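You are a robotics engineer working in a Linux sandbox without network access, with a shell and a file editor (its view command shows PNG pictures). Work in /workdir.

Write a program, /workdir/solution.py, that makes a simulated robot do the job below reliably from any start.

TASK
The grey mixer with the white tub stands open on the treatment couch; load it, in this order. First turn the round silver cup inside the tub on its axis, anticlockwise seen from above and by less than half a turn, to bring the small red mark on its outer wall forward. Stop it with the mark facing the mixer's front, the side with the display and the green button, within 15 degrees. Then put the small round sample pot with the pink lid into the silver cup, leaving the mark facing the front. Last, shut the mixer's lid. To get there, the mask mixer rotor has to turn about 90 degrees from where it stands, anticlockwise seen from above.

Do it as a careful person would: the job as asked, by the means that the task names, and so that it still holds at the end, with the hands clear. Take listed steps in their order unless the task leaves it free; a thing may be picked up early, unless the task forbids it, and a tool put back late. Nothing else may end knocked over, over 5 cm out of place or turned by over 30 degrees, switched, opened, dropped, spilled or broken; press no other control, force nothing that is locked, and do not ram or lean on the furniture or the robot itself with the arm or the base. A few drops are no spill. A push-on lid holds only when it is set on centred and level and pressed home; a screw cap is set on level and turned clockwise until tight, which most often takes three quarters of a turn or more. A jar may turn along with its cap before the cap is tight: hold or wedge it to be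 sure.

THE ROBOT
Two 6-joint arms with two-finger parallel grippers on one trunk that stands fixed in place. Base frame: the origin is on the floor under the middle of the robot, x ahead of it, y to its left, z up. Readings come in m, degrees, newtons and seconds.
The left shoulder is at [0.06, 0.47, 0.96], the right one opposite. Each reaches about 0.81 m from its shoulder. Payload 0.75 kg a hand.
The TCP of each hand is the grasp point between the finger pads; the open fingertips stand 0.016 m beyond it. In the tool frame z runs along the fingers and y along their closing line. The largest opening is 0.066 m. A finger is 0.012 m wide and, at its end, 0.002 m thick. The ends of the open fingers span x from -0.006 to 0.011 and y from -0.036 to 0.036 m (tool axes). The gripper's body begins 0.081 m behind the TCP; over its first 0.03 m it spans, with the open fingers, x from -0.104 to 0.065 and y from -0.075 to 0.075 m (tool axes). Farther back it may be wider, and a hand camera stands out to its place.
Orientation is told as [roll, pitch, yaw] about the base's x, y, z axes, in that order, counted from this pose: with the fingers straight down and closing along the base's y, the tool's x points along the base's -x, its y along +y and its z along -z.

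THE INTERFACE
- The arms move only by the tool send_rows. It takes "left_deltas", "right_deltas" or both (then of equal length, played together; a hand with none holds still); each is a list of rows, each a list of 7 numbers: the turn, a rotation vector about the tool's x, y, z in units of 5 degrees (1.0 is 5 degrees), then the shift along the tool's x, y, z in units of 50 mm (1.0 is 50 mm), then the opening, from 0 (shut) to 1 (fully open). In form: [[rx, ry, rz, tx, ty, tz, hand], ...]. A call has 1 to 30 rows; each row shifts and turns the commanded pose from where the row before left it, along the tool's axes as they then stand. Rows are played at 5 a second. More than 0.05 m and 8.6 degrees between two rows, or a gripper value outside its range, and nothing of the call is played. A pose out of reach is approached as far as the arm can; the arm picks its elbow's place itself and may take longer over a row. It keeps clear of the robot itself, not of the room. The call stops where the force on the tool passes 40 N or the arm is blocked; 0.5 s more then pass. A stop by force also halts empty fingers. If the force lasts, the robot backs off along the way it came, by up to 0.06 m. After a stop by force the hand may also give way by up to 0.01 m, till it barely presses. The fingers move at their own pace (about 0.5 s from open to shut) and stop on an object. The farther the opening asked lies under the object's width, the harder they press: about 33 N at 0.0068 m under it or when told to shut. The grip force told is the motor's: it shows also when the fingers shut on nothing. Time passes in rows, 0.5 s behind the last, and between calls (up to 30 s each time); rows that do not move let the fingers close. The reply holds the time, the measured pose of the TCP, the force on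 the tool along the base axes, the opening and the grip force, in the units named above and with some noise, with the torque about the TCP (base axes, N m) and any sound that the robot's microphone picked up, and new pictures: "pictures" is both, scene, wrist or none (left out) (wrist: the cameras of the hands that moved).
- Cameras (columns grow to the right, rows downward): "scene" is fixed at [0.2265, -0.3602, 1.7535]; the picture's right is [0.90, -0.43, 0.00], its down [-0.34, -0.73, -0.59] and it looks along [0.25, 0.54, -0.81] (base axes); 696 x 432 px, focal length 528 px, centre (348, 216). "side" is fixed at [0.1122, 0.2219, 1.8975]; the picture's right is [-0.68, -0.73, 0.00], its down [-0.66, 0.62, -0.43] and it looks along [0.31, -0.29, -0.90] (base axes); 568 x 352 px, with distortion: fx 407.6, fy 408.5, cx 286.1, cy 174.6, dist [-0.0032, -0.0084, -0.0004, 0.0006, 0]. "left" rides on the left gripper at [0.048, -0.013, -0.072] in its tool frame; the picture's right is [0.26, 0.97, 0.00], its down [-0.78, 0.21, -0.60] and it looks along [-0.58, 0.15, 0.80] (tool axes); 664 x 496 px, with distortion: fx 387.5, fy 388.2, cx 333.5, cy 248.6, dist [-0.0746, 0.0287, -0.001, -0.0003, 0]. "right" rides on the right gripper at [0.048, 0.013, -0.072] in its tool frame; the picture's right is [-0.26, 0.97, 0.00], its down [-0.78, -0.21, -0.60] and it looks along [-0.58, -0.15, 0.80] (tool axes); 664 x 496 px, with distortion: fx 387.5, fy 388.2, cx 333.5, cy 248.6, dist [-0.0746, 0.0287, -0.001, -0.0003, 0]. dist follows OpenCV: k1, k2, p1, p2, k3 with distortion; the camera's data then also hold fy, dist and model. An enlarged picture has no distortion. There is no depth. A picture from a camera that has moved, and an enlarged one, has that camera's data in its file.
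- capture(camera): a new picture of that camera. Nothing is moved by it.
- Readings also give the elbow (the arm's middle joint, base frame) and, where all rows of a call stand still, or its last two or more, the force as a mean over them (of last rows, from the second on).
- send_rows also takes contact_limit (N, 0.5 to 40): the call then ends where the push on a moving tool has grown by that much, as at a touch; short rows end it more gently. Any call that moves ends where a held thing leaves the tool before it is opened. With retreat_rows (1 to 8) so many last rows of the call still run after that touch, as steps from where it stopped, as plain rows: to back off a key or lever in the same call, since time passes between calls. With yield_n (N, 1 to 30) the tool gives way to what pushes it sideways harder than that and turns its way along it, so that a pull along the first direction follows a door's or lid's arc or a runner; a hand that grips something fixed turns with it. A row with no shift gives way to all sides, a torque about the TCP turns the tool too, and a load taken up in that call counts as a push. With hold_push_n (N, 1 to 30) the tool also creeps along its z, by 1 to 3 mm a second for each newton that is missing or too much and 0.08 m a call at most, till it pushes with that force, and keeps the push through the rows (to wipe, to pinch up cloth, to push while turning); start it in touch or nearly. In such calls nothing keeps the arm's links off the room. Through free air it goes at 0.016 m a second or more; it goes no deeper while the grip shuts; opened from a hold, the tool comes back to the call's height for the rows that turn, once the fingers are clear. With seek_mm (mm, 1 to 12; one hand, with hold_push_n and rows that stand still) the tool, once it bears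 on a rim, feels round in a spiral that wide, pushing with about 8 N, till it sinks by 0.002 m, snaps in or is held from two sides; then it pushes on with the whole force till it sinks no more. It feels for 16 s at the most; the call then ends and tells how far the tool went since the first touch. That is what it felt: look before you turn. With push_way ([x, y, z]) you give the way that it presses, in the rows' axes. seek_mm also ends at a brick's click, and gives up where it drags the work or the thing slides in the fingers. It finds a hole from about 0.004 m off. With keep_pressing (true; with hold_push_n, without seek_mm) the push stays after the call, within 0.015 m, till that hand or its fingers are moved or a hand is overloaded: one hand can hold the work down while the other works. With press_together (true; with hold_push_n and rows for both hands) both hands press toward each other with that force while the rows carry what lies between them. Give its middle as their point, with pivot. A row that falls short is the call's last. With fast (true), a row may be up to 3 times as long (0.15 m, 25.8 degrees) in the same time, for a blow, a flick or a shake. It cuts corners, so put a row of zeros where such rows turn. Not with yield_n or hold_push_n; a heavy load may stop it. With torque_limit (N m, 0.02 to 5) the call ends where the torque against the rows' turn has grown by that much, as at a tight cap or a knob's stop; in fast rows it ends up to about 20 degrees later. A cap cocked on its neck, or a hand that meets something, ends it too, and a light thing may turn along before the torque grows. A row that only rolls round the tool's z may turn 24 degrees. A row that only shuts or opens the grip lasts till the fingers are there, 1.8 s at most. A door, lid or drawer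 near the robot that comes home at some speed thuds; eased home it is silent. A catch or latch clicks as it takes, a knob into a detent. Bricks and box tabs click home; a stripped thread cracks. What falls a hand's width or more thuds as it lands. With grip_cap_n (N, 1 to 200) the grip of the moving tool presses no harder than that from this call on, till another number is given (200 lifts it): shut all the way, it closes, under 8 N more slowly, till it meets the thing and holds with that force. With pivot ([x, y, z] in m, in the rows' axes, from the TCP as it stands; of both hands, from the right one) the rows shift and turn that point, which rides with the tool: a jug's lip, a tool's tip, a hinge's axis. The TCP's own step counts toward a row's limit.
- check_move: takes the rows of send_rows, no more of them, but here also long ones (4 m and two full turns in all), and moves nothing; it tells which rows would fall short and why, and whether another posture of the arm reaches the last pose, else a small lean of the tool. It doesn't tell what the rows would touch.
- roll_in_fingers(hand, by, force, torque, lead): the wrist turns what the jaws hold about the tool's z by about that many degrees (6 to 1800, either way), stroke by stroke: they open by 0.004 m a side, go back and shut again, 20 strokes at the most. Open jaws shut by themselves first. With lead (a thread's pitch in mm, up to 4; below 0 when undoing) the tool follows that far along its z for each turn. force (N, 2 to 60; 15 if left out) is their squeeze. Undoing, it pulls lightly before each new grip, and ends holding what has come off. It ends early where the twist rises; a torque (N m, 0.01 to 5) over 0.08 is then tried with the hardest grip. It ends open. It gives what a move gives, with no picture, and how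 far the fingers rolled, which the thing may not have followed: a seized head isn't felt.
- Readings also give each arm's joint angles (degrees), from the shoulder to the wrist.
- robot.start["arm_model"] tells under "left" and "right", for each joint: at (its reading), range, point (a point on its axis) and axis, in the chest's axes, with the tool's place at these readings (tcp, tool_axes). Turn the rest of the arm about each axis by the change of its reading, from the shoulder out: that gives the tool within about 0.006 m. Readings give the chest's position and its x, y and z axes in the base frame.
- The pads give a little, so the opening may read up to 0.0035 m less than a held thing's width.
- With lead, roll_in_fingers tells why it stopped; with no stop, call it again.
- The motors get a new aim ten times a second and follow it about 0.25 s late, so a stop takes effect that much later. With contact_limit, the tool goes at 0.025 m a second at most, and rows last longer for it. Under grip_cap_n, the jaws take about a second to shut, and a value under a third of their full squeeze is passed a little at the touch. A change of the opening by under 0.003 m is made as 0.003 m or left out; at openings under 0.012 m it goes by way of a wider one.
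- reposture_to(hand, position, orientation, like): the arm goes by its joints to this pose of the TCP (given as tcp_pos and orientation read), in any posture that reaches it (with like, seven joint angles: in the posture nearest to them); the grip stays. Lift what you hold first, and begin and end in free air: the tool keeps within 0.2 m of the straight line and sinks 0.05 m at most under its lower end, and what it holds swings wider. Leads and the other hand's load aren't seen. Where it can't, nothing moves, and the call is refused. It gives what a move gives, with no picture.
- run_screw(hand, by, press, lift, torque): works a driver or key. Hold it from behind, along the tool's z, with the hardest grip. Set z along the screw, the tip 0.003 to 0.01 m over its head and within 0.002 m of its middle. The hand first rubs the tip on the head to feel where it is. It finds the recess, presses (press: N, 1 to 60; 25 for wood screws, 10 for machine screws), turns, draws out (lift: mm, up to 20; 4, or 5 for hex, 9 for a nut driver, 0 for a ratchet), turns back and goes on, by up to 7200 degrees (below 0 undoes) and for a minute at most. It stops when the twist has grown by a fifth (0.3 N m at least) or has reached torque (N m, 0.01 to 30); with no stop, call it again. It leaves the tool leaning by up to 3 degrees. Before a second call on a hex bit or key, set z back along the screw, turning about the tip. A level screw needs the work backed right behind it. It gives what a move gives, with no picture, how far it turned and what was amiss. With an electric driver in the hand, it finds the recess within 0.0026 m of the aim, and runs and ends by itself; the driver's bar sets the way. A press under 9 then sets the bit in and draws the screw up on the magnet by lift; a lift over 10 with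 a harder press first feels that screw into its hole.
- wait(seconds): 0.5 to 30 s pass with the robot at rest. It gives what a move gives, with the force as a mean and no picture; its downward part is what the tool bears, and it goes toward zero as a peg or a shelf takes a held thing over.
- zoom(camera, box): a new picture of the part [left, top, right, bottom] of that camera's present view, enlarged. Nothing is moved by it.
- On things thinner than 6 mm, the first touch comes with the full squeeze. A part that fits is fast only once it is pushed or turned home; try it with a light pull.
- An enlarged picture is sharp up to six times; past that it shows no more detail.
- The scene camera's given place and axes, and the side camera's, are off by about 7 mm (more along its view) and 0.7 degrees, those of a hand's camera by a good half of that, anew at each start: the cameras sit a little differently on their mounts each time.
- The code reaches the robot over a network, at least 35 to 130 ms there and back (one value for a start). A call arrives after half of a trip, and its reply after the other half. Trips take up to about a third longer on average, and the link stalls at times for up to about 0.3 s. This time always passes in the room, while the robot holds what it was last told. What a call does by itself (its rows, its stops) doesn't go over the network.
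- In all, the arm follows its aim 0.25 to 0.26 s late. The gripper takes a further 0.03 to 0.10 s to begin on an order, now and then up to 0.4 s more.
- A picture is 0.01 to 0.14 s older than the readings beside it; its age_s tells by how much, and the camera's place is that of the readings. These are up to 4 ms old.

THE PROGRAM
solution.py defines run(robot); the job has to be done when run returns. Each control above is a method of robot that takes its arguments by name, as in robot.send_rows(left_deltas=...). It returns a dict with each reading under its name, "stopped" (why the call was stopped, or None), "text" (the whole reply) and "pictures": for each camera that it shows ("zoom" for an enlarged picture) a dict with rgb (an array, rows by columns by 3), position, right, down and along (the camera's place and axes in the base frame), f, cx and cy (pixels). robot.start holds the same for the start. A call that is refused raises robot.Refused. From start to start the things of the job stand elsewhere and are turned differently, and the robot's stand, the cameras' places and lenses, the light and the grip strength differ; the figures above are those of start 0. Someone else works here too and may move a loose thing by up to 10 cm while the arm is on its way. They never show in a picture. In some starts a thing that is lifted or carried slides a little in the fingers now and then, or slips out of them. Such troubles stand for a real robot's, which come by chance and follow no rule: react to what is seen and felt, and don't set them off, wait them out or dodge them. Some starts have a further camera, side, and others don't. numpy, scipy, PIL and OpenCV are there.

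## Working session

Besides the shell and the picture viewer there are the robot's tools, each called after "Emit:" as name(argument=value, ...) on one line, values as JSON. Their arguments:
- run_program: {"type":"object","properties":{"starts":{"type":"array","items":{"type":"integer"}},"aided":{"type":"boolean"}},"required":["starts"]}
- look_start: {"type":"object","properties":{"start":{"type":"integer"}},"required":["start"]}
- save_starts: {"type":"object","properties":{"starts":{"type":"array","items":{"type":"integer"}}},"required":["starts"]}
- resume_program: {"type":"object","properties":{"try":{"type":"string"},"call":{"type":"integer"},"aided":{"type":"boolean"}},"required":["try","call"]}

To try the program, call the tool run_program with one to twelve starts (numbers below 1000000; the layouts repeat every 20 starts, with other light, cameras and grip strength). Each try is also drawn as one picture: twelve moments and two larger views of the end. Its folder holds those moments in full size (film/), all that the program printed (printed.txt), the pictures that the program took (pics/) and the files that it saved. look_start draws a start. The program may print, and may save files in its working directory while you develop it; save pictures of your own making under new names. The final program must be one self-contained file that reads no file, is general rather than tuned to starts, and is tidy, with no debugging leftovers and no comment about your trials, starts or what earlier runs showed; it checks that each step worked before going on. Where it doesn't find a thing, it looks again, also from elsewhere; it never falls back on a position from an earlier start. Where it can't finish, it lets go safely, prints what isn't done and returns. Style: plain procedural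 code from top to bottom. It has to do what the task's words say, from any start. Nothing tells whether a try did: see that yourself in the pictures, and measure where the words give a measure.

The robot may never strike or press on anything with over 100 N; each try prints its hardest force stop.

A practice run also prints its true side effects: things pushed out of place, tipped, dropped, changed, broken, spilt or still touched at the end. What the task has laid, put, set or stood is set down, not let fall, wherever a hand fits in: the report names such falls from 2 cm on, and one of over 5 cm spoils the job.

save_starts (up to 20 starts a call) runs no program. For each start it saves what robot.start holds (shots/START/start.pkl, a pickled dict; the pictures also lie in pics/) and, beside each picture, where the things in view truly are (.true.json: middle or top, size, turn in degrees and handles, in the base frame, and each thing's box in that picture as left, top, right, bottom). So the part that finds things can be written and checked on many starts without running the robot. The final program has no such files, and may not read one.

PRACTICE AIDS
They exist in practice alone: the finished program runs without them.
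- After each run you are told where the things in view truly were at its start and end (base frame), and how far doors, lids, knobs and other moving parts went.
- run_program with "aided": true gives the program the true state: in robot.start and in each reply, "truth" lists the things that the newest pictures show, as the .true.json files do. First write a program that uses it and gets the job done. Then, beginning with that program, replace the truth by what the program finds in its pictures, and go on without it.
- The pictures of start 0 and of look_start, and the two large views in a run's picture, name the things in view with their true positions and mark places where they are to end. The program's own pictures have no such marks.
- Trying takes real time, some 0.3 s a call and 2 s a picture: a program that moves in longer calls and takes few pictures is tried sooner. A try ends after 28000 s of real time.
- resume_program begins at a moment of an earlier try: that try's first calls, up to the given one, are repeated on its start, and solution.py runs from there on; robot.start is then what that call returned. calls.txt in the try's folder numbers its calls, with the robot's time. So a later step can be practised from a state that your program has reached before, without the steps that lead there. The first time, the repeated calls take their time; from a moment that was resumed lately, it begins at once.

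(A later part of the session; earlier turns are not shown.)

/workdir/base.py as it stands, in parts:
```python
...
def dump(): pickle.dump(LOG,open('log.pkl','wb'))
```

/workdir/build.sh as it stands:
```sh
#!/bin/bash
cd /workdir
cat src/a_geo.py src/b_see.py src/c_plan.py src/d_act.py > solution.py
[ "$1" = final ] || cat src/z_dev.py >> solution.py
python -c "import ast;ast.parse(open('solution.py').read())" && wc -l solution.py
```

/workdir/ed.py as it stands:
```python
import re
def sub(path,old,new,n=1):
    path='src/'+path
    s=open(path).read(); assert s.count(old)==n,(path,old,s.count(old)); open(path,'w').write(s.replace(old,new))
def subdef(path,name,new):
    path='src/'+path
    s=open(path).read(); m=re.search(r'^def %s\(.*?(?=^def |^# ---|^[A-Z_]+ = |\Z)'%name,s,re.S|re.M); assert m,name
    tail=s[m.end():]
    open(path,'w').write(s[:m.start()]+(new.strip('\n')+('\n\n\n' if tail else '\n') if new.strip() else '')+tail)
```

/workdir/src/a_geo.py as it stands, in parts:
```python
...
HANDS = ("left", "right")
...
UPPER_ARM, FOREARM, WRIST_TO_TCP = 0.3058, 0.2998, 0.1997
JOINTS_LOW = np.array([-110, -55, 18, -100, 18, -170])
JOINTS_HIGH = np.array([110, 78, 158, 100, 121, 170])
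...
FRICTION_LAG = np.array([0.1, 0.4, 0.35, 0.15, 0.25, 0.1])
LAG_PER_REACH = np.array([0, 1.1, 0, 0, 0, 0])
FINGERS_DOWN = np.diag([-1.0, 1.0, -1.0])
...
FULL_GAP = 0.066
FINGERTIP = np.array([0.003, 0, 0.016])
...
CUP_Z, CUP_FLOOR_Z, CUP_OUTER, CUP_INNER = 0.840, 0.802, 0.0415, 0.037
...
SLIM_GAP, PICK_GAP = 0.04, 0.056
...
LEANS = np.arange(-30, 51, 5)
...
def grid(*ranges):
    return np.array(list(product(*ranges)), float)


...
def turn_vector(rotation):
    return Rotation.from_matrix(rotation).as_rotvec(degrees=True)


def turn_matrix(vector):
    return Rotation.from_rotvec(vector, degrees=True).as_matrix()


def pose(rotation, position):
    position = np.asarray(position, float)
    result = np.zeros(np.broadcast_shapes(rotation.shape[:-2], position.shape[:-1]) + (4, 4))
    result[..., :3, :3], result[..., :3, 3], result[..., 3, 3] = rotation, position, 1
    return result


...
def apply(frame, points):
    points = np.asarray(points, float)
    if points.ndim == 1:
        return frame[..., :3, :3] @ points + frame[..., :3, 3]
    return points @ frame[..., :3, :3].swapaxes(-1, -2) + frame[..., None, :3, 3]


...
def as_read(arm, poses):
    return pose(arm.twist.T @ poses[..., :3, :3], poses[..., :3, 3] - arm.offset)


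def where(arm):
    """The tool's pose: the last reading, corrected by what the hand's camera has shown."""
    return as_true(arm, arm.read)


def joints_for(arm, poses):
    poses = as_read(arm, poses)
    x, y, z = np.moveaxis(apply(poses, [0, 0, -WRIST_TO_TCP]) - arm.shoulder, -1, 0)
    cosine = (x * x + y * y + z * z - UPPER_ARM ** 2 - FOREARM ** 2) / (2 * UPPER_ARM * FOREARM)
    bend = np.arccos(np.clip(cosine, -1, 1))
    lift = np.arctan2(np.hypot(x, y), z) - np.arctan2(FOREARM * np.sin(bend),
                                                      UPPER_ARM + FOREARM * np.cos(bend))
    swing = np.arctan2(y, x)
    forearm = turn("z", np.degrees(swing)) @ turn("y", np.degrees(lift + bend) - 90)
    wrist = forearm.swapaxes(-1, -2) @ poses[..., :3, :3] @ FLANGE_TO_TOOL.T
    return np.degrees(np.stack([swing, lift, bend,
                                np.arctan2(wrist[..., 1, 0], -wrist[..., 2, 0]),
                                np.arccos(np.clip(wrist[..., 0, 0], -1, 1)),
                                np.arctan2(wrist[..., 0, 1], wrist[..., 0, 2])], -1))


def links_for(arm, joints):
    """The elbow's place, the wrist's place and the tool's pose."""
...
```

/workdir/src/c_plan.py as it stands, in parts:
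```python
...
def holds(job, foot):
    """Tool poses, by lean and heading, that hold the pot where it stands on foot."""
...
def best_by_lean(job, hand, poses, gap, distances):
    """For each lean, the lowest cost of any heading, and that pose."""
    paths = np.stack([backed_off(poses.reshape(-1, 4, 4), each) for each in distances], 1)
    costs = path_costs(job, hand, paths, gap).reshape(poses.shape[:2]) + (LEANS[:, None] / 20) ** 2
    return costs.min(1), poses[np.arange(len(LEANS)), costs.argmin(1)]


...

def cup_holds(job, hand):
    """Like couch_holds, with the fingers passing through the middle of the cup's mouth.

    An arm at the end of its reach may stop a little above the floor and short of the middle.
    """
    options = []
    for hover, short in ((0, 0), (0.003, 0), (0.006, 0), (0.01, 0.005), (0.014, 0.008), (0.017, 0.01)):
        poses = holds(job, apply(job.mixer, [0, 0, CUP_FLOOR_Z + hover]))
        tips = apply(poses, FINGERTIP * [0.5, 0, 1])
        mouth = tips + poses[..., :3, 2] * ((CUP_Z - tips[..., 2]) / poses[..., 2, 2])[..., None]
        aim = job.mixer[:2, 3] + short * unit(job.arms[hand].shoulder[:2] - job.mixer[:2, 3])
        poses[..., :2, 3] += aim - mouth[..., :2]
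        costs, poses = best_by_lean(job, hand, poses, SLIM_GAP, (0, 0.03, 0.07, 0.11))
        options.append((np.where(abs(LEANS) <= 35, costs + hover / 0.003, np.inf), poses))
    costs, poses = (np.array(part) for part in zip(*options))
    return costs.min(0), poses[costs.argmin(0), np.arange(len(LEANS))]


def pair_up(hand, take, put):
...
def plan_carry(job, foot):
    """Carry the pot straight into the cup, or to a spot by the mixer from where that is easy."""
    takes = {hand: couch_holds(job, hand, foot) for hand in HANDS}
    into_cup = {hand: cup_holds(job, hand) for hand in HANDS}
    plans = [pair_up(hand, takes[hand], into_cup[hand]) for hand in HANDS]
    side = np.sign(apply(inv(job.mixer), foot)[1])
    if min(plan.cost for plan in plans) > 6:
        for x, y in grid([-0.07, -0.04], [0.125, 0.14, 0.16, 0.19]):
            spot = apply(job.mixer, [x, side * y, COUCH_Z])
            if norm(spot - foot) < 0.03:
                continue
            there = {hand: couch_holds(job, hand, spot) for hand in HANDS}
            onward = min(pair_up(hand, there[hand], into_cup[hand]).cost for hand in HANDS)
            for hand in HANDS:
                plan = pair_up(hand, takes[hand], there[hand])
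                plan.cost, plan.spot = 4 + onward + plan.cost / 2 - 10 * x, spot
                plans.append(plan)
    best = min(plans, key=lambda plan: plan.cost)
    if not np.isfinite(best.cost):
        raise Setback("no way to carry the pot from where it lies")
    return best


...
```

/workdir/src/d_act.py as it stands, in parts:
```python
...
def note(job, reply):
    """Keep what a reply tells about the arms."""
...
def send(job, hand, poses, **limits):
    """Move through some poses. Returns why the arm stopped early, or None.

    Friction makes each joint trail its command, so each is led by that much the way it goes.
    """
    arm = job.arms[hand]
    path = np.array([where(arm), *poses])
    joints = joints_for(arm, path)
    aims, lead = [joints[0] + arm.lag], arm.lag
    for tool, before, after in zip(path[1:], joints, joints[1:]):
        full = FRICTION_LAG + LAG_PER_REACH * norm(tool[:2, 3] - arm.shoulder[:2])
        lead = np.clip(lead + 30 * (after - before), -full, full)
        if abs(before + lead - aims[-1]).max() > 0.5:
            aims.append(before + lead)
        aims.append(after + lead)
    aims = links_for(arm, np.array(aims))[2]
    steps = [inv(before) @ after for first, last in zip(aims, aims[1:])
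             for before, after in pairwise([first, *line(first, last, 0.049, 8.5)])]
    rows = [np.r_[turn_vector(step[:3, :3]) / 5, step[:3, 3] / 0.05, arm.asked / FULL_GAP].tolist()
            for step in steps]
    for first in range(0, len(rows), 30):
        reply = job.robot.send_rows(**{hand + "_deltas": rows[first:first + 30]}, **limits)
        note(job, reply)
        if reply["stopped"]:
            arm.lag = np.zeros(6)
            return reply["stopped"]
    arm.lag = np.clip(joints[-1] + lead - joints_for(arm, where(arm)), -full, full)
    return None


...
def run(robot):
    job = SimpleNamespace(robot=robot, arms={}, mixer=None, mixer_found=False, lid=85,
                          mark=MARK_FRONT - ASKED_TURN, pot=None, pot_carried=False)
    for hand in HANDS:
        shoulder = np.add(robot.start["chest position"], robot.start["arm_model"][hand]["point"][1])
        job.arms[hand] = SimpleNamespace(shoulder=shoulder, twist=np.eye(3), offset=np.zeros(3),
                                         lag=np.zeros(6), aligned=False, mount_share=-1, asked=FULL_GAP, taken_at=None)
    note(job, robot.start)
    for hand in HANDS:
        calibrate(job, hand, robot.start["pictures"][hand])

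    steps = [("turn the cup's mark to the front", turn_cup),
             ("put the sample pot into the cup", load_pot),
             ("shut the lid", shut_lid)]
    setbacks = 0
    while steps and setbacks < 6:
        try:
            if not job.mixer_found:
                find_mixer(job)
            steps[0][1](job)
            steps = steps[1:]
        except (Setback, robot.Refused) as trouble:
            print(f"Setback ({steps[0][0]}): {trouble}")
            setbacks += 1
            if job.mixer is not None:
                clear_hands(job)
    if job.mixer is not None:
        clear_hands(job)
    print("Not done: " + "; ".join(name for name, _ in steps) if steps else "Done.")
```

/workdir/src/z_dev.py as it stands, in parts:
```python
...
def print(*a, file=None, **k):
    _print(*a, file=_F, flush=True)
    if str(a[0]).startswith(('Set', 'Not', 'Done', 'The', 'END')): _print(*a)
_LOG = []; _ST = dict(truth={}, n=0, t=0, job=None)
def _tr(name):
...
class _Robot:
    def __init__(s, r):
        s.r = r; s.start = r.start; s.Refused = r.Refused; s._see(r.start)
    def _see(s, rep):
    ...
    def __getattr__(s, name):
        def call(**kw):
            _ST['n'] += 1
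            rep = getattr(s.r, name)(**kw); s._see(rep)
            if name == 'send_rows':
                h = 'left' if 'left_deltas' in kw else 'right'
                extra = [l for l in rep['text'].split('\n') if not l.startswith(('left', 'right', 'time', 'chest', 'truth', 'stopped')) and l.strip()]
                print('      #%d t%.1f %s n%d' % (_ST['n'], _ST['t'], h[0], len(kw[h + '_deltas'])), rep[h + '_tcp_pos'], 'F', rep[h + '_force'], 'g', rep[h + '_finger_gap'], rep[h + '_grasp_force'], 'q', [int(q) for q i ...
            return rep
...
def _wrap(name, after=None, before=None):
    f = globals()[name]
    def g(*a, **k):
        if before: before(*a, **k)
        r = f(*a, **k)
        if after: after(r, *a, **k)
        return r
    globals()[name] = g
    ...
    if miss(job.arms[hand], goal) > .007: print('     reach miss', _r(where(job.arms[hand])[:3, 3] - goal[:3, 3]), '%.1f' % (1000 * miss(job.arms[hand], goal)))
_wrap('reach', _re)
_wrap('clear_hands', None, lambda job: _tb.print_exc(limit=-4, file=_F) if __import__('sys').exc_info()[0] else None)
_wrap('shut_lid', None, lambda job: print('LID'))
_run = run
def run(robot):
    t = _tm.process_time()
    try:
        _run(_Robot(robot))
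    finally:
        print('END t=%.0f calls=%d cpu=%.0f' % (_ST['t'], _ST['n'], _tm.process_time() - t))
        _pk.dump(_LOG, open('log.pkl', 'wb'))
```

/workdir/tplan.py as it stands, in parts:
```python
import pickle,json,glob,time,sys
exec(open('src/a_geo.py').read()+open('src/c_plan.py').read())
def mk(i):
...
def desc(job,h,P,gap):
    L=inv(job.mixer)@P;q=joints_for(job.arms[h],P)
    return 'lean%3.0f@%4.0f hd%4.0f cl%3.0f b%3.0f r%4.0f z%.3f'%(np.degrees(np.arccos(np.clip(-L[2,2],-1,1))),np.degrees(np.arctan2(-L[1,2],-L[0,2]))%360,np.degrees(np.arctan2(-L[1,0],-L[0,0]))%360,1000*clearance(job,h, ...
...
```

```bash
cd /workdir && python - <<'E'
from ed import *
subdef('c_plan.py','cup_holds','''
def cup_holds(job, hand):
    """Like couch_holds, with the fingers passing through the middle of the cup's mouth.

    An arm at the end of its reach may have to stop a little above the floor.
    """
    options = []
    for hover in (0, 0.003, 0.006, 0.009, 0.012, 0.015, 0.018, 0.024, 0.03):
        poses = holds(job, apply(job.mixer, [0, 0, CUP_FLOOR_Z + hover]))
        tips = apply(poses, FINGERTIP * [0.5, 0, 1])
        inside = np.maximum(CUP_Z - tips[..., 2], 0.018)
        mouth = tips + poses[..., :3, 2] * (inside / poses[..., 2, 2])[..., None]
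        poses[..., :2, 3] += job.mixer[:2, 3] - mouth[..., :2]
        costs, poses = best_by_lean(job, hand, poses, SLIM_GAP, (0, 0.03, 0.07, 0.11))
        options.append((np.where(abs(LEANS) <= 35, costs + hover / 0.003 + (hover / 0.015) ** 4, np.inf), poses))
    costs, poses = (np.array(part) for part in zip(*options))
    return costs.min(0), poses[costs.argmin(0), np.arange(len(LEANS))]
''')
sub('a_geo.py','bend = np.arccos(np.clip(cosine, -1, 1))','bend = np.arccos(np.clip(cosine, -1, 0.98))')
sub('a_geo.py','JOINTS_LOW = np.array([-110, -55, 18, -100, 18, -170])','JOINTS_LOW = np.array([-110, -55, 16, -100, 18, -170])')
sub('d_act.py','''    aims, lead = [joints[0] + arm.lag], arm.lag
    for tool, before, after in zip(path[1:], joints, joints[1:]):
        full = FRICTION_LAG + LAG_PER_REACH * norm(tool[:2, 3] - arm.shoulder[:2])
        lead = np.clip(lead + 30 * (after - before), -full, full)
''','''    lags = FRICTION_LAG + np.outer(norm(path[:, :2, 3] - arm.shoulder[:2], axis=1), LAG_PER_REACH)
    lead = np.clip(arm.aim - joints[0], -lags[0], lags[0])
    aims = [joints[0] + lead]
    for lag, before, after in zip(lags[1:], joints, joints[1:]):
        lead = np.clip(lead + 30 * (after - before), -lag, lag)
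''')
sub('d_act.py','''    aims = links_for(arm, np.array(aims))[2]
''','''    arm.aim, aims = aims[-1], links_for(arm, np.array(aims))[2]
''')
sub('d_act.py','''            arm.lag = np.zeros(6)
            return reply["stopped"]
    arm.lag = np.clip(joints[-1] + lead - joints_for(arm, where(arm)), -full, full)
''','''            arm.aim = joints_for(arm, where(arm))
            return reply["stopped"]
''')
sub('d_act.py','''                                         lag=np.zeros(6), aligned=False, mount_share=-1, asked=FULL_GAP, taken_at=None)
    note(job, robot.start)
    for hand in HANDS:
''','''                                         aligned=False, mount_share=-1, asked=FULL_GAP, taken_at=None)
    note(job, robot.start)
    for hand, arm in job.arms.items():
        arm.aim = joints_for(arm, where(arm))
''')
sub('z_dev.py','''            if name == 'send_rows':
''','''            _CALLS.append((_ST['n'], name, kw, {k: v for k, v in rep.items() if k not in ('pictures', 'truth')}, _ST.pop('want', None)))
            if name == 'send_rows':
''')
sub('z_dev.py','''_LOG = []; ''','''_LOG = []; _CALLS = []; ''')
sub('z_dev.py','''        s.r = r; s.start = r.start;''','''        _CALLS.append((0, 'start', {}, {k: v for k, v in r.start.items() if k not in ('pictures', 'truth')}, None))
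        s.r = r; s.start = r.start;''')
sub('z_dev.py','''_wrap('reach', _re)
''','''_wrap('reach', _re)
_wrap('send', None, lambda job, hand, poses, **k: _ST.__setitem__('want', as_read(job.arms[hand], poses[-1])))
''')
sub('z_dev.py','''        _pk.dump(_LOG, open('log.pkl', 'wb'))''','''        _pk.dump(_LOG, open('log.pkl', 'wb')); _pk.dump(_CALLS, open('calls.pkl', 'wb'))''')
E
cat > t_5.py <<'E'
from tplan import *
np.set_printoptions(precision=0,suppress=True,linewidth=170)
for i in (5,):
    s,job,foot=mk(i)
    for d in (-.008,0,.008,.016,.024):
        job.arms['left'].offset=np.array([-.64,.77,0])*d
        t=time.time();c,P=cup_holds(job,'left');print(d,c[8:14],desc(job,'left',P[c.argmin()],.04),time.time()-t)
E
OMP_NUM_THREADS=1 python t_5.py; OMP_NUM_THREADS=1 python tplan.py 5 12 2 8 14 15 16 17 18
```

```text
-0.008 [inf inf inf 12. 12. 16.] lean 25@ 120 hd 120 cl  5 b 28 r-167 z0.834 0.25908732414245605
0 [inf inf inf 16. 14. 17.] lean 30@ 110 hd 110 cl  4 b 30 r-151 z0.837 0.1959853172302246
0.008 [inf inf inf inf 17. 20.] lean 30@ 110 hd 110 cl  4 b 24 r-152 z0.837 0.16513395309448242
0.016 [inf inf inf inf inf inf] lean 30@ 180 hd   0 cl -5 b 11 r -61 z0.828 0.11320662498474121
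0.024 [inf inf inf inf inf inf] lean 30@ 180 hd   0 cl -5 b 11 r -61 z0.828 0.09680652618408203
5 turn r 6.2 4 lean 12@ 183 hd 158 cl  7 b 38 r-108 z0.843 | lid r [4.1, 2.6] lean 75@ 260 hd 350 cl 64 b 61
      l 16.3 lean 30@  60 hd  60 cl 35 b 49 r -77 -> lean 30@ 110 hd 110 cl  4 b 30 r-151 z0.837 None 4.6s
12 turn r 6.2 4 lean 12@ 183 hd 158 cl  7 b 38 r-108 z0.843 | lid r [4.1, 2.6] lean 75@ 260 hd 350 cl 64 b 61
      l 16.3 lean 30@  80 hd  80 cl168 b 53 r -79 -> lean 30@ 110 hd 110 cl  4 b 30 r-151 z0.837 None 5.1s
2 turn r 1.8 2 lean  4@ 156 hd 146 cl  7 b 81 r -98 z0.844 | lid r [3.3, 0.8] lean 45@ 285 hd  15 cl 62 b 62
      r 4.3 lean 15@ 230 hd 230 cl 19 b 39 r-169 -> lean 10@ 170 hd 170 cl  9 b 85 r-116 z0.826 None 5.6s
8 turn r 1.8 2 lean  4@ 156 hd 146 cl  7 b 58 r -99 z0.844 | lid r [3.5, 1.4] lean 55@ 270 hd   0 cl 61 b 61
      l 10.8 lean  0@ 180 hd   0 cl 71 b 55 r -40 -> lean  0@ 180 hd   0 cl 34 b 71 r -51 z0.763 [-0.07  0.19] 6.7s
      r 6.1 lean 15@ 230 hd 230 cl 22 b 31 r-166 -> lean 10@ 170 hd 170 cl  9 b 63 r-118 z0.826 None 11.0s
14 turn r 1.8 2 lean  4@ 156 hd 146 cl  7 b 56 r-107 z0.844 | lid r [inf, 1.6] lean 75@ 270 hd   0 cl 65 b 56
      l 8.9 lean  5@ 180 hd   0 cl124 b 58 r -42 -> lean  5@ 140 hd 320 cl 28 b 51 r -11 z0.764 [-0.07  0.19] 5.7s
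      r 4.1 lean 15@ 220 hd 220 cl 20 b 40 r-161 -> lean 10@ 170 hd 170 cl  9 b 63 r-126 z0.826 None 7.7s
15 turn r 1.8 2 lean  4@ 156 hd 146 cl  7 b 58 r -99 z0.844 | lid r [3.5, 1.4] lean 55@ 270 hd   0 cl 61 b 61
      l 10.8 lean  0@ 180 hd   0 cl100 b 53 r -35 -> lean  0@ 180 hd   0 cl 34 b 71 r -51 z0.763 [-0.07  0.19] 6.5s
      r 6.1 lean 15@ 230 hd 230 cl 22 b 31 r-166 -> lean 10@ 170 hd 170 cl  9 b 63 r-118 z0.826 None 10.6s
16 turn r 1.8 2 lean  4@ 156 hd 146 cl  7 b 58 r -99 z0.844 | lid r [3.5, 1.4] lean 55@ 270 hd   0 cl 61 b 61
      l 11.4 lean 15@ 120 hd 120 cl 20 b 48 r-159 -> lean 15@  90 hd  90 cl 20 b 74 r-130 z0.763 [-0.07  0.14] 6.6s
      r 6.1 lean 15@ 170 hd 170 cl 13 b 34 r-101 -> lean 10@ 170 hd 170 cl  9 b 63 r-118 z0.826 None 10.2s
17 turn r 3.0 4 lean  8@ 183 hd 158 cl  9 b 49 r-106 z0.843 | lid r [2.1, 1.5] lean 65@ 270 hd   0 cl 63 b 61
      l 9.7 lean 20@  20 hd  20 cl 32 b 57 r -49 -> lean 20@ 140 hd 140 cl  7 b 32 r 163 z0.831 None 8.4s
18 turn r 3.0 4 lean  8@ 183 hd 158 cl  9 b 49 r-106 z0.843 | lid r [2.1, 1.5] lean 65@ 270 hd   0 cl 63 b 61
      l 9.7 lean 20@  70 hd  70 cl 51 b 49 r -91 -> lean 20@ 140 hd 140 cl  7 b 32 r 163 z0.831 None 8.7s
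```

```bash
cd /workdir && python - <<'E'
from ed import *
sub('c_plan.py','grid([-0.07, -0.04], [0.125, 0.14, 0.16, 0.19])','grid([-0.08, -0.05], [0.125, 0.14, 0.16, 0.19, 0.21])')
sub('c_plan.py','4 + onward + plan.cost / 2 - 10 * x, spot','3.5 + onward + plan.cost / 2 - 20 * x, spot')
E
cat > t_5.py <<'E'
from tplan import *
np.set_printoptions(precision=0,suppress=True,linewidth=170)
for i in (5,):
    for d,e in ((0,0),(.008,0),(.016,0),(.016,.008),(.016,.016)):
        s,job,foot=mk(i)
        job.arms['left'].offset=np.array([-.64,.77,0])*d
        job.arms['right'].offset=np.array([-.6,-.8,0])*e
        for k in range(3):
            try: p=plan_carry(job,foot)
            except Setback as x: print(d,e,x);break
            print(d,e,'     ',p.hand[0],'%.1f'%p.cost,desc(job,p.hand,p.take,PICK_GAP)[:-7],'->',desc(job,p.hand,p.put,SLIM_GAP),None if p.spot is None else np.round(apply(inv(job.mixer),p.spot)[:2]*1000))
            if p.spot is None: break
            foot=p.spot
E
OMP_NUM_THREADS=1 python t_5.py; ./build.sh
```

```text
0 0       l 16.3 lean 30@  60 hd  60 cl 35 b 49 r -77 -> lean 30@ 110 hd 110 cl  4 b 30 r-151 z0.837 None
0.008 0       l 19.1 lean 30@  70 hd  70 cl 38 b 54 r -84 -> lean 30@ 110 hd 110 cl  4 b 24 r-152 z0.837 None
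0.016 0       l 22.7 lean 15@  90 hd  90 cl 20 b 53 r-121 -> lean 15@  40 hd  40 cl 26 b 60 r -72 z0.763 [-80. 160.]
0.016 0       r 17.0 lean 30@ 210 hd 210 cl  5 b 29 r-135 -> lean 20@ 200 hd 200 cl  9 b 52 r-147 z0.833 None
0.016 0.008       l 24.9 lean 15@  90 hd  90 cl 20 b 53 r-121 -> lean 15@  40 hd  40 cl 26 b 60 r -72 z0.763 [-80. 160.]
0.016 0.008       r 19.3 lean 35@ 210 hd 210 cl  5 b 32 r-129 -> lean 25@ 190 hd 190 cl  8 b 52 r-131 z0.836 None
0.016 0.016 no way to carry the pot from where it lies
1234 solution.py
```

Emit:
run_program(starts=[5,12,2,14], aided=true)

```text
start 5: the program ran to its end; ended at 238 s after 122 calls; force stops 1, the hardest at 40 N; side effects: none; picture: runs/011_start5/film.png
truly, at the start (base frame, m): mask mixer rotor middle [0.49, -0.05, 0.813], turned to 180.0 degrees (shut 0.0, open 360.0); sample pot of cream middle [0.475, 0.09, 0.749], turned 26.0 degrees; mask mixer rotor cup top [0.49, -0.05, 0.802], turned 90.0 degrees; mask mixer lid middle [0.568, -0.05, 0.98], turned to 85.0 degrees (shut 0.0, open 100.0); mask mixer start button middle [0.364, -0.098, 0.785], slid to -0.0 (shut 0.0, open 0.003)
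truly, at the end (base frame, m): mask mixer rotor middle [0.491, -0.052, 0.813], turned to 270.8 degrees (shut 0.0, open 360.0); sample pot of cream middle [0.494, -0.063, 0.812], turned 66.0 degrees; mask mixer rotor cup top [0.491, -0.052, 0.802], turned 179.0 degrees; mask mixer lid middle [0.489, -0.052, 0.898], turned to -0.0 degrees (shut 0.0, open 100.0)
truly, parts that move: mask mixer rotor turns from 0 (shut) to 360 (open) degrees: 180 at the start, 180 to 270.8 on the way, 270.8 at the end; mask mixer lid turns from 0 (shut) to 100 (open) degrees: 85 at the start, -0 to 85 on the way, -0 at the end; mask mixer start button slides from 0 (shut) to 3 (open) mm: -0 at the start, -0 to -0 on the way, -0 at the end
Setback (turn the cup's mark to the front): the right hand was stopped: stopped in row 3 (right hand): the force on the tool passed its limit at 40 N (the readings are from after the stop); the commanded pose is now the measured one
Done.
END t=238 calls=122 cpu=29

start 12: the program ran to its end; ended at 246 s after 138 calls; force stops 0; side effects: none; picture: runs/011_start12/film.png
truly, at the start (base frame, m): mask mixer rotor middle [0.49, -0.05, 0.813], turned to 180.0 degrees (shut 0.0, open 360.0); sample pot of cream middle [0.56, 0.211, 0.749], turned -63.0 degrees; mask mixer rotor cup top [0.49, -0.05, 0.802], turned 90.0 degrees; mask mixer lid middle [0.568, -0.05, 0.98], turned to 85.0 degrees (shut 0.0, open 100.0); mask mixer start button middle [0.364, -0.098, 0.785], slid to -0.0 (shut 0.0, open 0.003)
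truly, at the end (base frame, m): mask mixer rotor middle [0.491, -0.052, 0.813], turned to 270.4 degrees (shut 0.0, open 360.0); sample pot of cream middle [0.494, -0.062, 0.812], turned -34.0 degrees; mask mixer rotor cup top [0.491, -0.052, 0.802], turned 179.0 degrees; mask mixer lid middle [0.489, -0.052, 0.898], turned to -0.0 degrees (shut 0.0, open 100.0)
truly, parts that move: mask mixer rotor turns from 0 (shut) to 360 (open) degrees: 180 at the start, 180 to 277.4 on the way, 270.4 at the end; mask mixer lid turns from 0 (shut) to 100 (open) degrees: 85 at the start, -0 to 85 on the way, -0 at the end; mask mixer start button slides from 0 (shut) to 3 (open) mm: -0 at the start, -0 to -0 on the way, -0 at the end
Done.
END t=246 calls=138 cpu=31

start 2: the program ran to its end; ended at 180 s after 86 calls; force stops 0; side effects: none; picture: runs/011_start2/film.png
truly, at the start (base frame, m): mask mixer rotor middle [0.39, -0.15, 0.813], turned to 180.0 degrees (shut 0.0, open 360.0); sample pot of cream middle [0.387, 0.066, 0.749], turned 32.0 degrees; mask mixer rotor cup top [0.39, -0.15, 0.802], turned 90.0 degrees; mask mixer lid middle [0.468, -0.15, 0.98], turned to 85.0 degrees (shut 0.0, open 100.0); mask mixer start button middle [0.264, -0.198, 0.785], slid to -0.0 (shut 0.0, open 0.003); mask mixer middle [0.362, -0.15, 0.815], turned -90.0 degrees
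truly, at the end (base frame, m): mask mixer rotor middle [0.39, -0.15, 0.813], turned to 266.8 degrees (shut 0.0, open 360.0); sample pot of cream middle [0.4, -0.154, 0.812], turned -23.0 degrees; mask mixer rotor cup top [0.39, -0.15, 0.802], turned 177.0 degrees; mask mixer lid middle [0.388, -0.15, 0.898], turned to -0.0 degrees (shut 0.0, open 100.0)
truly, parts that move: mask mixer rotor turns from 0 (shut) to 360 (open) degrees: 180 at the start, 180 to 276.2 on the way, 266.8 at the end; mask mixer lid turns from 0 (shut) to 100 (open) degrees: 85 at the start, -0 to 85 on the way, -0 at the end; mask mixer start button slides from 0 (shut) to 3 (open) mm: -0 at the start, -0 to -0 on the way, -0 at the end
Done.
END t=180 calls=86 cpu=25

start 14: the program ran to its end; ended at 237 s after 118 calls; force stops 0; side effects: none; picture: runs/011_start14/film.png
truly, at the start (base frame, m): mask mixer rotor middle [0.49, -0.15, 0.813], turned to 180.0 degrees (shut 0.0, open 360.0); sample pot of cream middle [0.48, 0.13, 0.749], turned 61.0 degrees; mask mixer rotor cup top [0.49, -0.15, 0.802], turned 90.0 degrees; mask mixer lid middle [0.568, -0.15, 0.98], turned to 85.0 degrees (shut 0.0, open 100.0); mask mixer start button middle [0.364, -0.198, 0.785], slid to -0.0 (shut 0.0, open 0.003)
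truly, at the end (base frame, m): mask mixer rotor middle [0.49, -0.15, 0.813], turned to 267.6 degrees (shut 0.0, open 360.0); sample pot of cream middle [0.5, -0.151, 0.812], turned -65.0 degrees; mask mixer rotor cup top [0.49, -0.15, 0.802], turned 178.0 degrees; mask mixer lid middle [0.488, -0.15, 0.898], turned to -0.0 degrees (shut 0.0, open 100.0)
truly, parts that move: mask mixer rotor turns from 0 (shut) to 360 (open) degrees: 180 at the start, 180 to 269.3 on the way, 267.6 at the end; mask mixer lid turns from 0 (shut) to 100 (open) degrees: 85 at the start, -0 to 85 on the way, -0 at the end; mask mixer start button slides from 0 (shut) to 3 (open) mm: -0 at the start, -0 to -0 on the way, -0 at the end
Done.
END t=237 calls=118 cpu=37
```

```bash
cd /workdir && cat > t_lag.py <<'E'
import pickle,sys
exec(open('src/a_geo.py').read())
np.set_printoptions(precision=2,suppress=True,linewidth=200,sign=' ',floatmode='fixed')
def rd(rep,h): return pose(Rotation.from_euler('xyz',rep[h+'_orientation'],degrees=True).as_matrix()@FINGERS_DOWN,rep[h+'_tcp_pos'])
def load(run):
    C=pickle.load(open(f'runs/{run}/calls.pkl','rb'));out=[]
    arms={h:SimpleNamespace(shoulder=np.add(C[0][3]['chest position'],C[0][3]['arm_model'][h]['point'][1]),twist=np.eye(3),offset=np.zeros(3)) for h in HANDS}
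    cmd={h:rd(C[0][3],h) for h in HANDS};prev={h:rd(C[0][3],h) for h in HANDS}
    for n,name,kw,rep,want in C[1:]:
        if name!='send_rows': continue
        h='left' if 'left_deltas' in kw else 'right';a=arms[h];c0=cmd[h].copy();P=[c0]
        for r in kw[h+'_deltas']:
            cmd[h]=cmd[h]@pose(turn_matrix(np.array(r[:3])*5),np.array(r[3:6])*.05);P.append(cmd[h])
        m=rd(rep,h)
        if rep['stopped']: cmd[h]=m
        q=joints_for(a,m)
        # jacobian
        J=[]
        for j in range(6):
            T=links_for(a,q+1e-3*np.eye(6)[j])[2];T0=links_for(a,q)[2]
            J.append(np.r_[(T[:3,3]-T0[:3,3]),np.radians(turn_vector(T[:3,:3]@T0[:3,:3].T))]/np.radians(1e-3))
        tau=np.array(J)@np.r_[rep[h+'_force'],rep[h+'_moment']]
        out.append(dict(n=n,h=h,rows=len(kw[h+'_deltas']),q=q,q0=joints_for(a,prev[h]),c=joints_for(a,cmd[h]),c0=joints_for(a,c0),cs=joints_for(a,np.array(P)),tau=tau,want=want,m=m,stop=rep['stopped'],qw=None if want is None else joints_for(a,want),t=rep['time'],arm=a,rep=rep))
        for g in HANDS: prev[g]=rd(rep,g)
    return out
if __name__=='__main__':
    for e in load(sys.argv[1]):
        if int(sys.argv[2])<=e['n']<=int(sys.argv[3]):
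            print('%3d %s n%2d'%(e['n'],e['h'][0],e['rows']),'dc',(e['c']-e['c0'])[:5],'dq',(e['q']-e['q0'])[:5],'lag',(e['c']-e['q'])[:5],'tau',-e['tau'][:3],'err',None if e['want'] is None else np.round(1000*(e['m'][:3,3]-e['want'][:3,3])).astype(int),'STOP' if e['stop'] else '')
E
python t_lag.py 011_start5 0 75
```

```text
  3 r n16 dc [ -6.26  13.18  17.52  -8.23 -55.25] dq [ -6.11  12.82  16.74  -7.86 -54.49] lag [-0.15  0.36  0.77 -0.37 -0.75] tau [-0.25  3.10  2.58] err [-1  1 -5] 
  6 r n30 dc [-4.22 12.77 -8.20 -0.46  9.32] dq [-4.22 13.02 -7.89 -0.52  9.00] lag [-0.15  0.11  0.45 -0.30 -0.43] tau [-0.20 -0.80 -3.09] err [-7  8 13] 
  7 r n 7 dc [-1.00  2.84 -1.71 -0.11  2.06] dq [-0.99  2.63 -1.20 -0.11  1.72] lag [-0.15  0.33 -0.06 -0.31 -0.09] tau [ 0.12 -3.11 -6.51] err None 
  8 r n 2 dc [ 0.16 -0.95 -1.45 -0.05  0.75] dq [-0.03  0.01 -1.40  0.02  0.87] lag [ 0.04 -0.63 -0.11 -0.38 -0.22] tau [-0.08  0.28  0.65] err [ 0  0  0] 
 10 r n 5 dc [-0.87  6.77  0.06 -1.65 -5.37] dq [-0.64  5.88 -0.18 -1.34 -4.67] lag [-0.19  0.26  0.14 -0.68 -0.92] tau [ 0.27 -2.86 -6.22] err [-1 -2  0] 
 12 r n 4 dc [ 0.18  1.59  3.46 -0.89 -4.72] dq [-0.07  1.54  3.03 -1.04 -5.24] lag [ 0.07  0.32  0.58 -0.53 -0.39] tau [ 0.25  3.66  2.65] err [ 4 -2 -1] 
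 13 r n 1 dc [ 0.36  0.17 -0.83  0.30  0.85] dq [ 0.34  0.04  0.08 -0.14 -0.05] lag [ 0.09  0.44 -0.33 -0.09  0.51] tau [ 0.88 -0.06 -2.12] err [ 2  0 -1] 
 14 r n 1 dc [ 0.03  0.07 -0.49  0.32  0.88] dq [-0.01  0.42 -0.86  0.65  1.42] lag [ 0.13  0.10  0.04 -0.42 -0.03] tau [ 0.72 -1.61 -4.20] err [-1  0 -2] 
 15 r n 2 dc [ 0.07 -1.97  0.45 -0.32 -0.45] dq [ 0.00 -0.01 -0.01 -0.31  0.01] lag [ 0.20 -1.86  0.50 -0.43 -0.49] tau [-0.67  0.55  3.86] err [ 0 -1 -1] 
 16 r n 4 dc [-0.00  0.00  0.00  0.00 -0.00] dq [ 0.05 -0.16  0.08 -0.11 -1.00] lag [ 0.15 -1.70  0.42 -0.32  0.51] tau [-0.23 -2.65  2.17] err [ 2  3  2] 
 17 r n 6 dc [-1.62 -3.52  6.42  4.39 -6.50] dq [-1.39 -3.11  5.97  4.00 -5.63] lag [-0.07 -2.10  0.86  0.07 -0.36] tau [-0.78  2.10  7.12] err [ 0  0  0] 
 18 r n 4 dc [ 0.00  0.00  0.00  0.00  0.00] dq [-0.01 -0.09  0.09  0.28  0.03] lag [-0.07 -2.02  0.78 -0.20 -0.39] tau [-0.43  0.59  4.81] err [-1  0  0] 
 19 r n 5 dc [-0.02 -1.85 -3.10 -0.07  5.04] dq [ 0.01 -1.44 -2.25  0.02  4.64] lag [-0.10 -2.43 -0.07 -0.30  0.02] tau [-0.30 -4.74 -2.42] err [-2  0 -5] 
 20 r n 5 dc [ 1.53  5.03 -6.39 -4.01  5.95] dq [ 1.20  2.20 -6.09 -3.77  5.72] lag [ 0.23  0.41 -0.37 -0.53  0.24] tau [ 1.24 -3.55 -6.89] err [ 1 -1  6] 
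 21 r n 1 dc [ 0.14  0.81 -0.37 -0.21  0.05] dq [ 0.32  0.79 -0.39 -0.45  0.29] lag [ 0.06  0.43 -0.34 -0.29  0.00] tau [ 1.18 -4.05 -7.38] err [-1  0  0] 
 23 r n 5 dc [-0.39  0.94  4.78  0.18 -5.75] dq [-0.23  1.13  3.41  0.33 -4.86] lag [-0.10  0.24  1.03 -0.44 -0.89] tau [-0.61  3.97  2.67] err [-1  1  1] 
 24 r n 4 dc [-0.00 -0.00  0.00 -0.00 -0.00] dq [ 0.11 -0.07  0.33 -0.29 -1.23] lag [-0.22  0.31  0.70 -0.15  0.34] tau [-0.78  4.89  5.81] err [ 2  3  0] 
 25 r n 7 dc [-1.46 -5.37  6.48  4.30 -6.42] dq [-1.47 -3.22  6.15  4.37 -5.70] lag [-0.20 -1.84  1.03 -0.21 -0.38] tau [-1.13  2.23  7.28] err [ 0  0  0] 
 26 r n 4 dc [-0.00 -0.00  0.00  0.00 -0.00] dq [-0.14 -0.05  0.57  0.38 -0.15] lag [-0.07 -1.79  0.46 -0.59 -0.22] tau [-0.98  0.40  3.90] err [-1 -2 -3] 
 27 r n 4 dc [-0.06 -1.57 -3.49 -0.48  5.45] dq [-0.15 -0.96 -2.88 -0.77  5.06] lag [ 0.02 -2.41 -0.15 -0.30  0.17] tau [-0.15 -5.00 -2.55] err [ 0 -3 -8] 
 28 r n 5 dc [ 1.66  4.93 -6.77 -3.95  6.00] dq [ 1.52  2.26 -7.10 -3.82  6.38] lag [ 0.16  0.25  0.18 -0.42 -0.22] tau [ 1.78 -3.47 -6.97] err [ 2 -1  7] 
 29 r n 1 dc [ 0.08  0.54  0.72  0.31 -0.52] dq [ 0.08  0.33  0.44  0.19 -0.51] lag [ 0.17  0.47  0.45 -0.30 -0.22] tau [ 0.23  3.51  2.38] err [ 0  0  2] 
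 31 r n 4 dc [-0.37  1.61  3.09  0.01 -4.27] dq [-0.03  1.86  2.84 -0.11 -3.49] lag [-0.17  0.21  0.71 -0.18 -1.00] tau [ 0.08  0.52 -1.65] err [-2 -2 -2] 
 32 r n 2 dc [-0.05 -1.08 -0.78  0.12 -0.49] dq [ 0.01  0.07 -0.04  0.13 -0.80] lag [-0.23 -0.93 -0.03 -0.19 -0.69] tau [ 0.60 -3.21 -4.29] err [-1  0 -2] 
 33 r n 2 dc [-0.04 -0.97 -0.26 -0.30  0.51] dq [-0.02 -0.01 -0.49 -0.28  0.08] lag [-0.26 -1.89  0.20 -0.21 -0.26] tau [-0.66 -2.04  0.48] err [ 1  1  1] 
 34 r n 4 dc [ 0.00  0.00  0.00  0.00  0.00] dq [-0.05 -0.08  0.02  0.19 -0.49] lag [-0.21 -1.82  0.19 -0.41  0.23] tau [-0.82 -2.66  1.68] err [ 1  1  1] 
 35 r n 6 dc [-1.54 -3.30  6.56  4.65 -6.32] dq [-1.53 -3.37  6.46  4.53 -6.21] lag [-0.22 -1.75  0.29 -0.29  0.12] tau [-0.68 -3.74 -0.68] err [ 0  0  0] 
 36 r n 4 dc [-0.00  0.00 -0.00  0.00  0.00] dq [-0.02 -0.07  0.06  0.08  0.34] lag [-0.20 -1.68  0.24 -0.37 -0.21] tau [ 0.02 -2.05 -0.19] err [-1 -1  0] 
 37 r n 3 dc [ 0.28 -1.51 -3.47 -0.46  5.62] dq [ 0.01 -0.53 -3.68 -0.28  5.69] lag [ 0.07 -2.66  0.45 -0.55 -0.28] tau [ 0.10 -5.31 -2.71] err [ 0  0 -5] 
 38 r n 5 dc [ 1.51  4.57 -6.22 -4.06  5.74] dq [ 1.48  1.52 -5.64 -4.11  5.41] lag [ 0.10  0.39 -0.13 -0.49  0.04] tau [ 1.55 -3.57 -7.05] err [  1   0  10] 
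 39 r n 2 dc [ 0.04  0.92  0.81  0.31 -0.55] dq [ 0.14  0.51  0.77 -0.08 -0.57] lag [ 0.00  0.80 -0.09 -0.11  0.06] tau [ 0.08  3.00  2.08] err [-1  0  1] 
 41 r n 5 dc [-0.36  1.66  3.45  0.02 -4.68] dq [-0.13  2.39  1.85  0.24 -3.35] lag [-0.22  0.06  1.51 -0.33 -1.27] tau [-0.36  2.94  1.57] err [-2  0 -3] 
 42 r n 2 dc [ 0.01 -2.04  0.38 -0.30 -0.65] dq [ 0.02 -0.21  0.89 -0.35 -1.02] lag [-0.24 -1.77  1.00 -0.28 -0.89] tau [-1.14  2.10  5.55] err [-1 -1 -5] 
 43 r n 1 dc [-0.04 -0.30 -0.73  0.30  0.51] dq [-0.02  0.12 -0.41  0.09  0.41] lag [-0.26 -2.20  0.68 -0.06 -0.79] tau [ 0.49 -4.80 -3.48] err [-1 -1 -4] 
 44 r n 2 dc [-0.02 -0.43  0.66  0.05 -0.49] dq [-0.10 -0.27  0.71  0.39 -0.73] lag [-0.18 -2.36  0.63 -0.41 -0.54] tau [-1.29  0.24  4.75] err [-1 -1 -6] 
 45 r n 4 dc [ 0.00 -0.00  0.00 -0.00 -0.00] dq [-0.16 -0.26  0.29  0.07 -1.29] lag [-0.03 -2.10  0.34 -0.48  0.75] tau [-0.32 -3.83  2.78] err [ 3  2  2] 
 46 r n 7 dc [-0.02  2.07 -0.28  0.54 -0.92] dq [-0.04 -0.03  0.06  0.06 -0.17] lag [ 0.00  0.00  0.00  0.00  0.00] tau [ 0.73 -6.40 -8.45] err [ 1  2  0] STOP
 47 r n 4 dc [-0.00  0.00 -0.00  0.00  0.00] dq [ 0.03  0.02 -0.05 -0.13  0.10] lag [-0.03 -0.02  0.05  0.13 -0.10] tau [ 0.21 -0.52 -1.20] err [ 0  0  0] 
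 48 r n 7 dc [ 1.04 -5.92 -6.22  0.35 11.06] dq [ 0.76 -4.64 -5.06  0.45 10.60] lag [ 0.25 -1.30 -1.11  0.03  0.37] tau [ 0.69 -4.55 -2.10] err [-1  0 -7] 
 49 r n30 dc [-42.34 -61.55  35.48   9.56  33.97] dq [-43.16 -62.88  34.48  10.58  34.18] lag [ 1.08  0.02 -0.12 -0.98  0.15] tau [-0.31  0.28  4.04] err [ 10  25   8] 
 50 r n 2 dc [-3.39 -4.52  2.63  0.81  2.45] dq [-3.78 -4.76  3.00  0.82  2.03] lag [ 1.46  0.26 -0.49 -0.99  0.58] tau [-0.16 -0.03  3.63] err None 
 51 r n 1 dc [-1.63  2.77  0.48 -1.85 -2.07] dq [-1.52  0.96  0.97 -1.45 -1.69] lag [ 1.35  2.07 -0.98 -1.39  0.19] tau [-0.09  1.29  1.73] err [-10   0   5] 
 52 r n18 dc [ 55.61  51.65 -27.74 -20.96 -45.44] dq [ 57.09  52.67 -27.90 -22.63 -45.04] lag [-0.14  1.05 -0.82  0.27 -0.22] tau [ 1.61 -2.53 -6.07] err [ 17 -11 -29] 
 53 r n 3 dc [ 2.27 -1.75 -4.15 -0.43  3.45] dq [ 2.31 -0.01 -4.19 -0.56  2.84] lag [-0.17 -0.69 -0.78  0.40  0.39] tau [ 0.92 -4.28 -4.10] err [ 2  4 -4] 
 56 r n30 dc [-8.37 10.06 -3.10 10.71  5.41] dq [-8.23  8.45 -3.67 10.83  5.68] lag [-0.32  0.92 -0.21  0.28  0.11] tau [ 0.28  0.39 -2.14] err [-10  14  25] 
 57 r n 9 dc [-2.50  2.41 -0.71  3.22  1.59] dq [-2.56  2.28 -0.39  3.39  1.46] lag [-0.26  1.05 -0.53  0.12  0.24] tau [ 0.08 -2.64 -5.57] err None 
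 59 r n 6 dc [-0.98  4.90  1.99 -1.25 -6.51] dq [-1.01  4.93  2.05 -1.25 -5.95] lag [-0.23  1.02 -0.59  0.11 -0.32] tau [ 0.08 -3.19 -6.76] err [ 0 -3 -1] 
 61 r n 4 dc [ 0.21  2.16  2.23 -0.50 -3.88] dq [-0.01  1.77  2.23 -0.45 -4.45] lag [-0.01  1.41 -0.59  0.06  0.24] tau [ 0.30  3.28  2.28] err [ 2 -1  1] 
 62 r n 1 dc [ 0.25  0.45 -0.81 -0.05  1.01] dq [ 0.13  0.68 -0.42 -0.02  0.78] lag [ 0.10  1.18 -0.97  0.03  0.47] tau [ 1.49 -2.95 -6.83] err [ 0 -2 -4] 
 63 r n 2 dc [ 0.11 -1.99 -0.49 -0.03  0.27] dq [ 0.21  0.00 -1.32 -0.27  0.95] lag [ 0.00 -0.81 -0.15  0.27 -0.21] tau [ 1.08 -3.86 -4.12] err [ 1  1  3] 
 64 r n 1 dc [-0.19 -0.32  1.10  0.30 -0.79] dq [-0.01  0.01  0.51  0.08 -0.44] lag [-0.18 -1.13  0.43  0.49 -0.56] tau [-1.20  2.04  5.90] err [ 0  1  0] 
 65 r n 4 dc [ 0.00 -0.00  0.00 -0.00 -0.00] dq [ 0.04 -0.43  0.82  0.01 -1.46] lag [-0.22 -0.70 -0.39  0.48  0.90] tau [-0.74  0.39  5.15] err [ 1  2  1] 
 66 r n 5 dc [-0.96 -2.64  4.90  2.80 -4.51] dq [-0.95 -2.01  3.84  2.80 -3.74] lag [-0.23 -1.34  0.67  0.48  0.13] tau [-0.99  2.06  7.73] err [ 0  0  0] 
 67 r n 4 dc [ 0.00 -0.00  0.00 -0.00 -0.00] dq [-0.07 -0.13  0.49  0.43 -0.03] lag [-0.16 -1.21  0.18  0.06  0.17] tau [-0.93  1.10  5.31] err [-2 -1 -2] 
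 68 r n 4 dc [-0.06 -1.55 -3.66 -0.38  5.82] dq [ 0.05 -1.27 -2.58 -0.37  5.27] lag [-0.27 -1.49 -0.90  0.05  0.71] tau [ 0.12 -4.72 -2.71] err [-3 -2 -6] 
 69 r n 3 dc [ 0.97 -4.45 -2.96  0.40  7.53] dq [ 0.84 -4.99 -2.18  0.11  7.23] lag [-0.13 -0.95 -1.68  0.34  1.01] tau [ 0.20 -3.92 -1.33] err [-2  2  1] 
 70 r n 8 dc [ 20.90  -8.52   8.66 -44.20   2.20] dq [ 21.06  -7.66   6.23 -43.78   3.64] lag [-0.30 -1.82  0.75 -0.09 -0.42] tau [-3.84 -0.25  4.69] err [  0  11   1] 
 73 r n30 dc [-60.25 -50.48  28.66  45.89  28.76] dq [-61.54 -52.98  30.49  46.61  27.59] lag [ 1.00  0.68 -1.08 -0.82  0.75] tau [-0.40 -0.27  2.24] err [  9  16 -19] 
 74 r n 4 dc [-8.11 -6.10  2.91  5.76  3.94] dq [-8.48 -5.89  2.36  6.06  4.50] lag [ 1.37  0.47 -0.53 -1.11  0.19] tau [-0.31 -0.05  3.76] err None 
 75 r n 1 dc [ 0.89  6.57 -7.20 -1.45  0.97] dq [ 0.68  4.81 -5.80 -1.10  0.46] lag [ 1.58  2.23 -1.93 -1.46  0.70] tau [ 0.44 -0.87 -3.97] err [-7 -2  2] 
```

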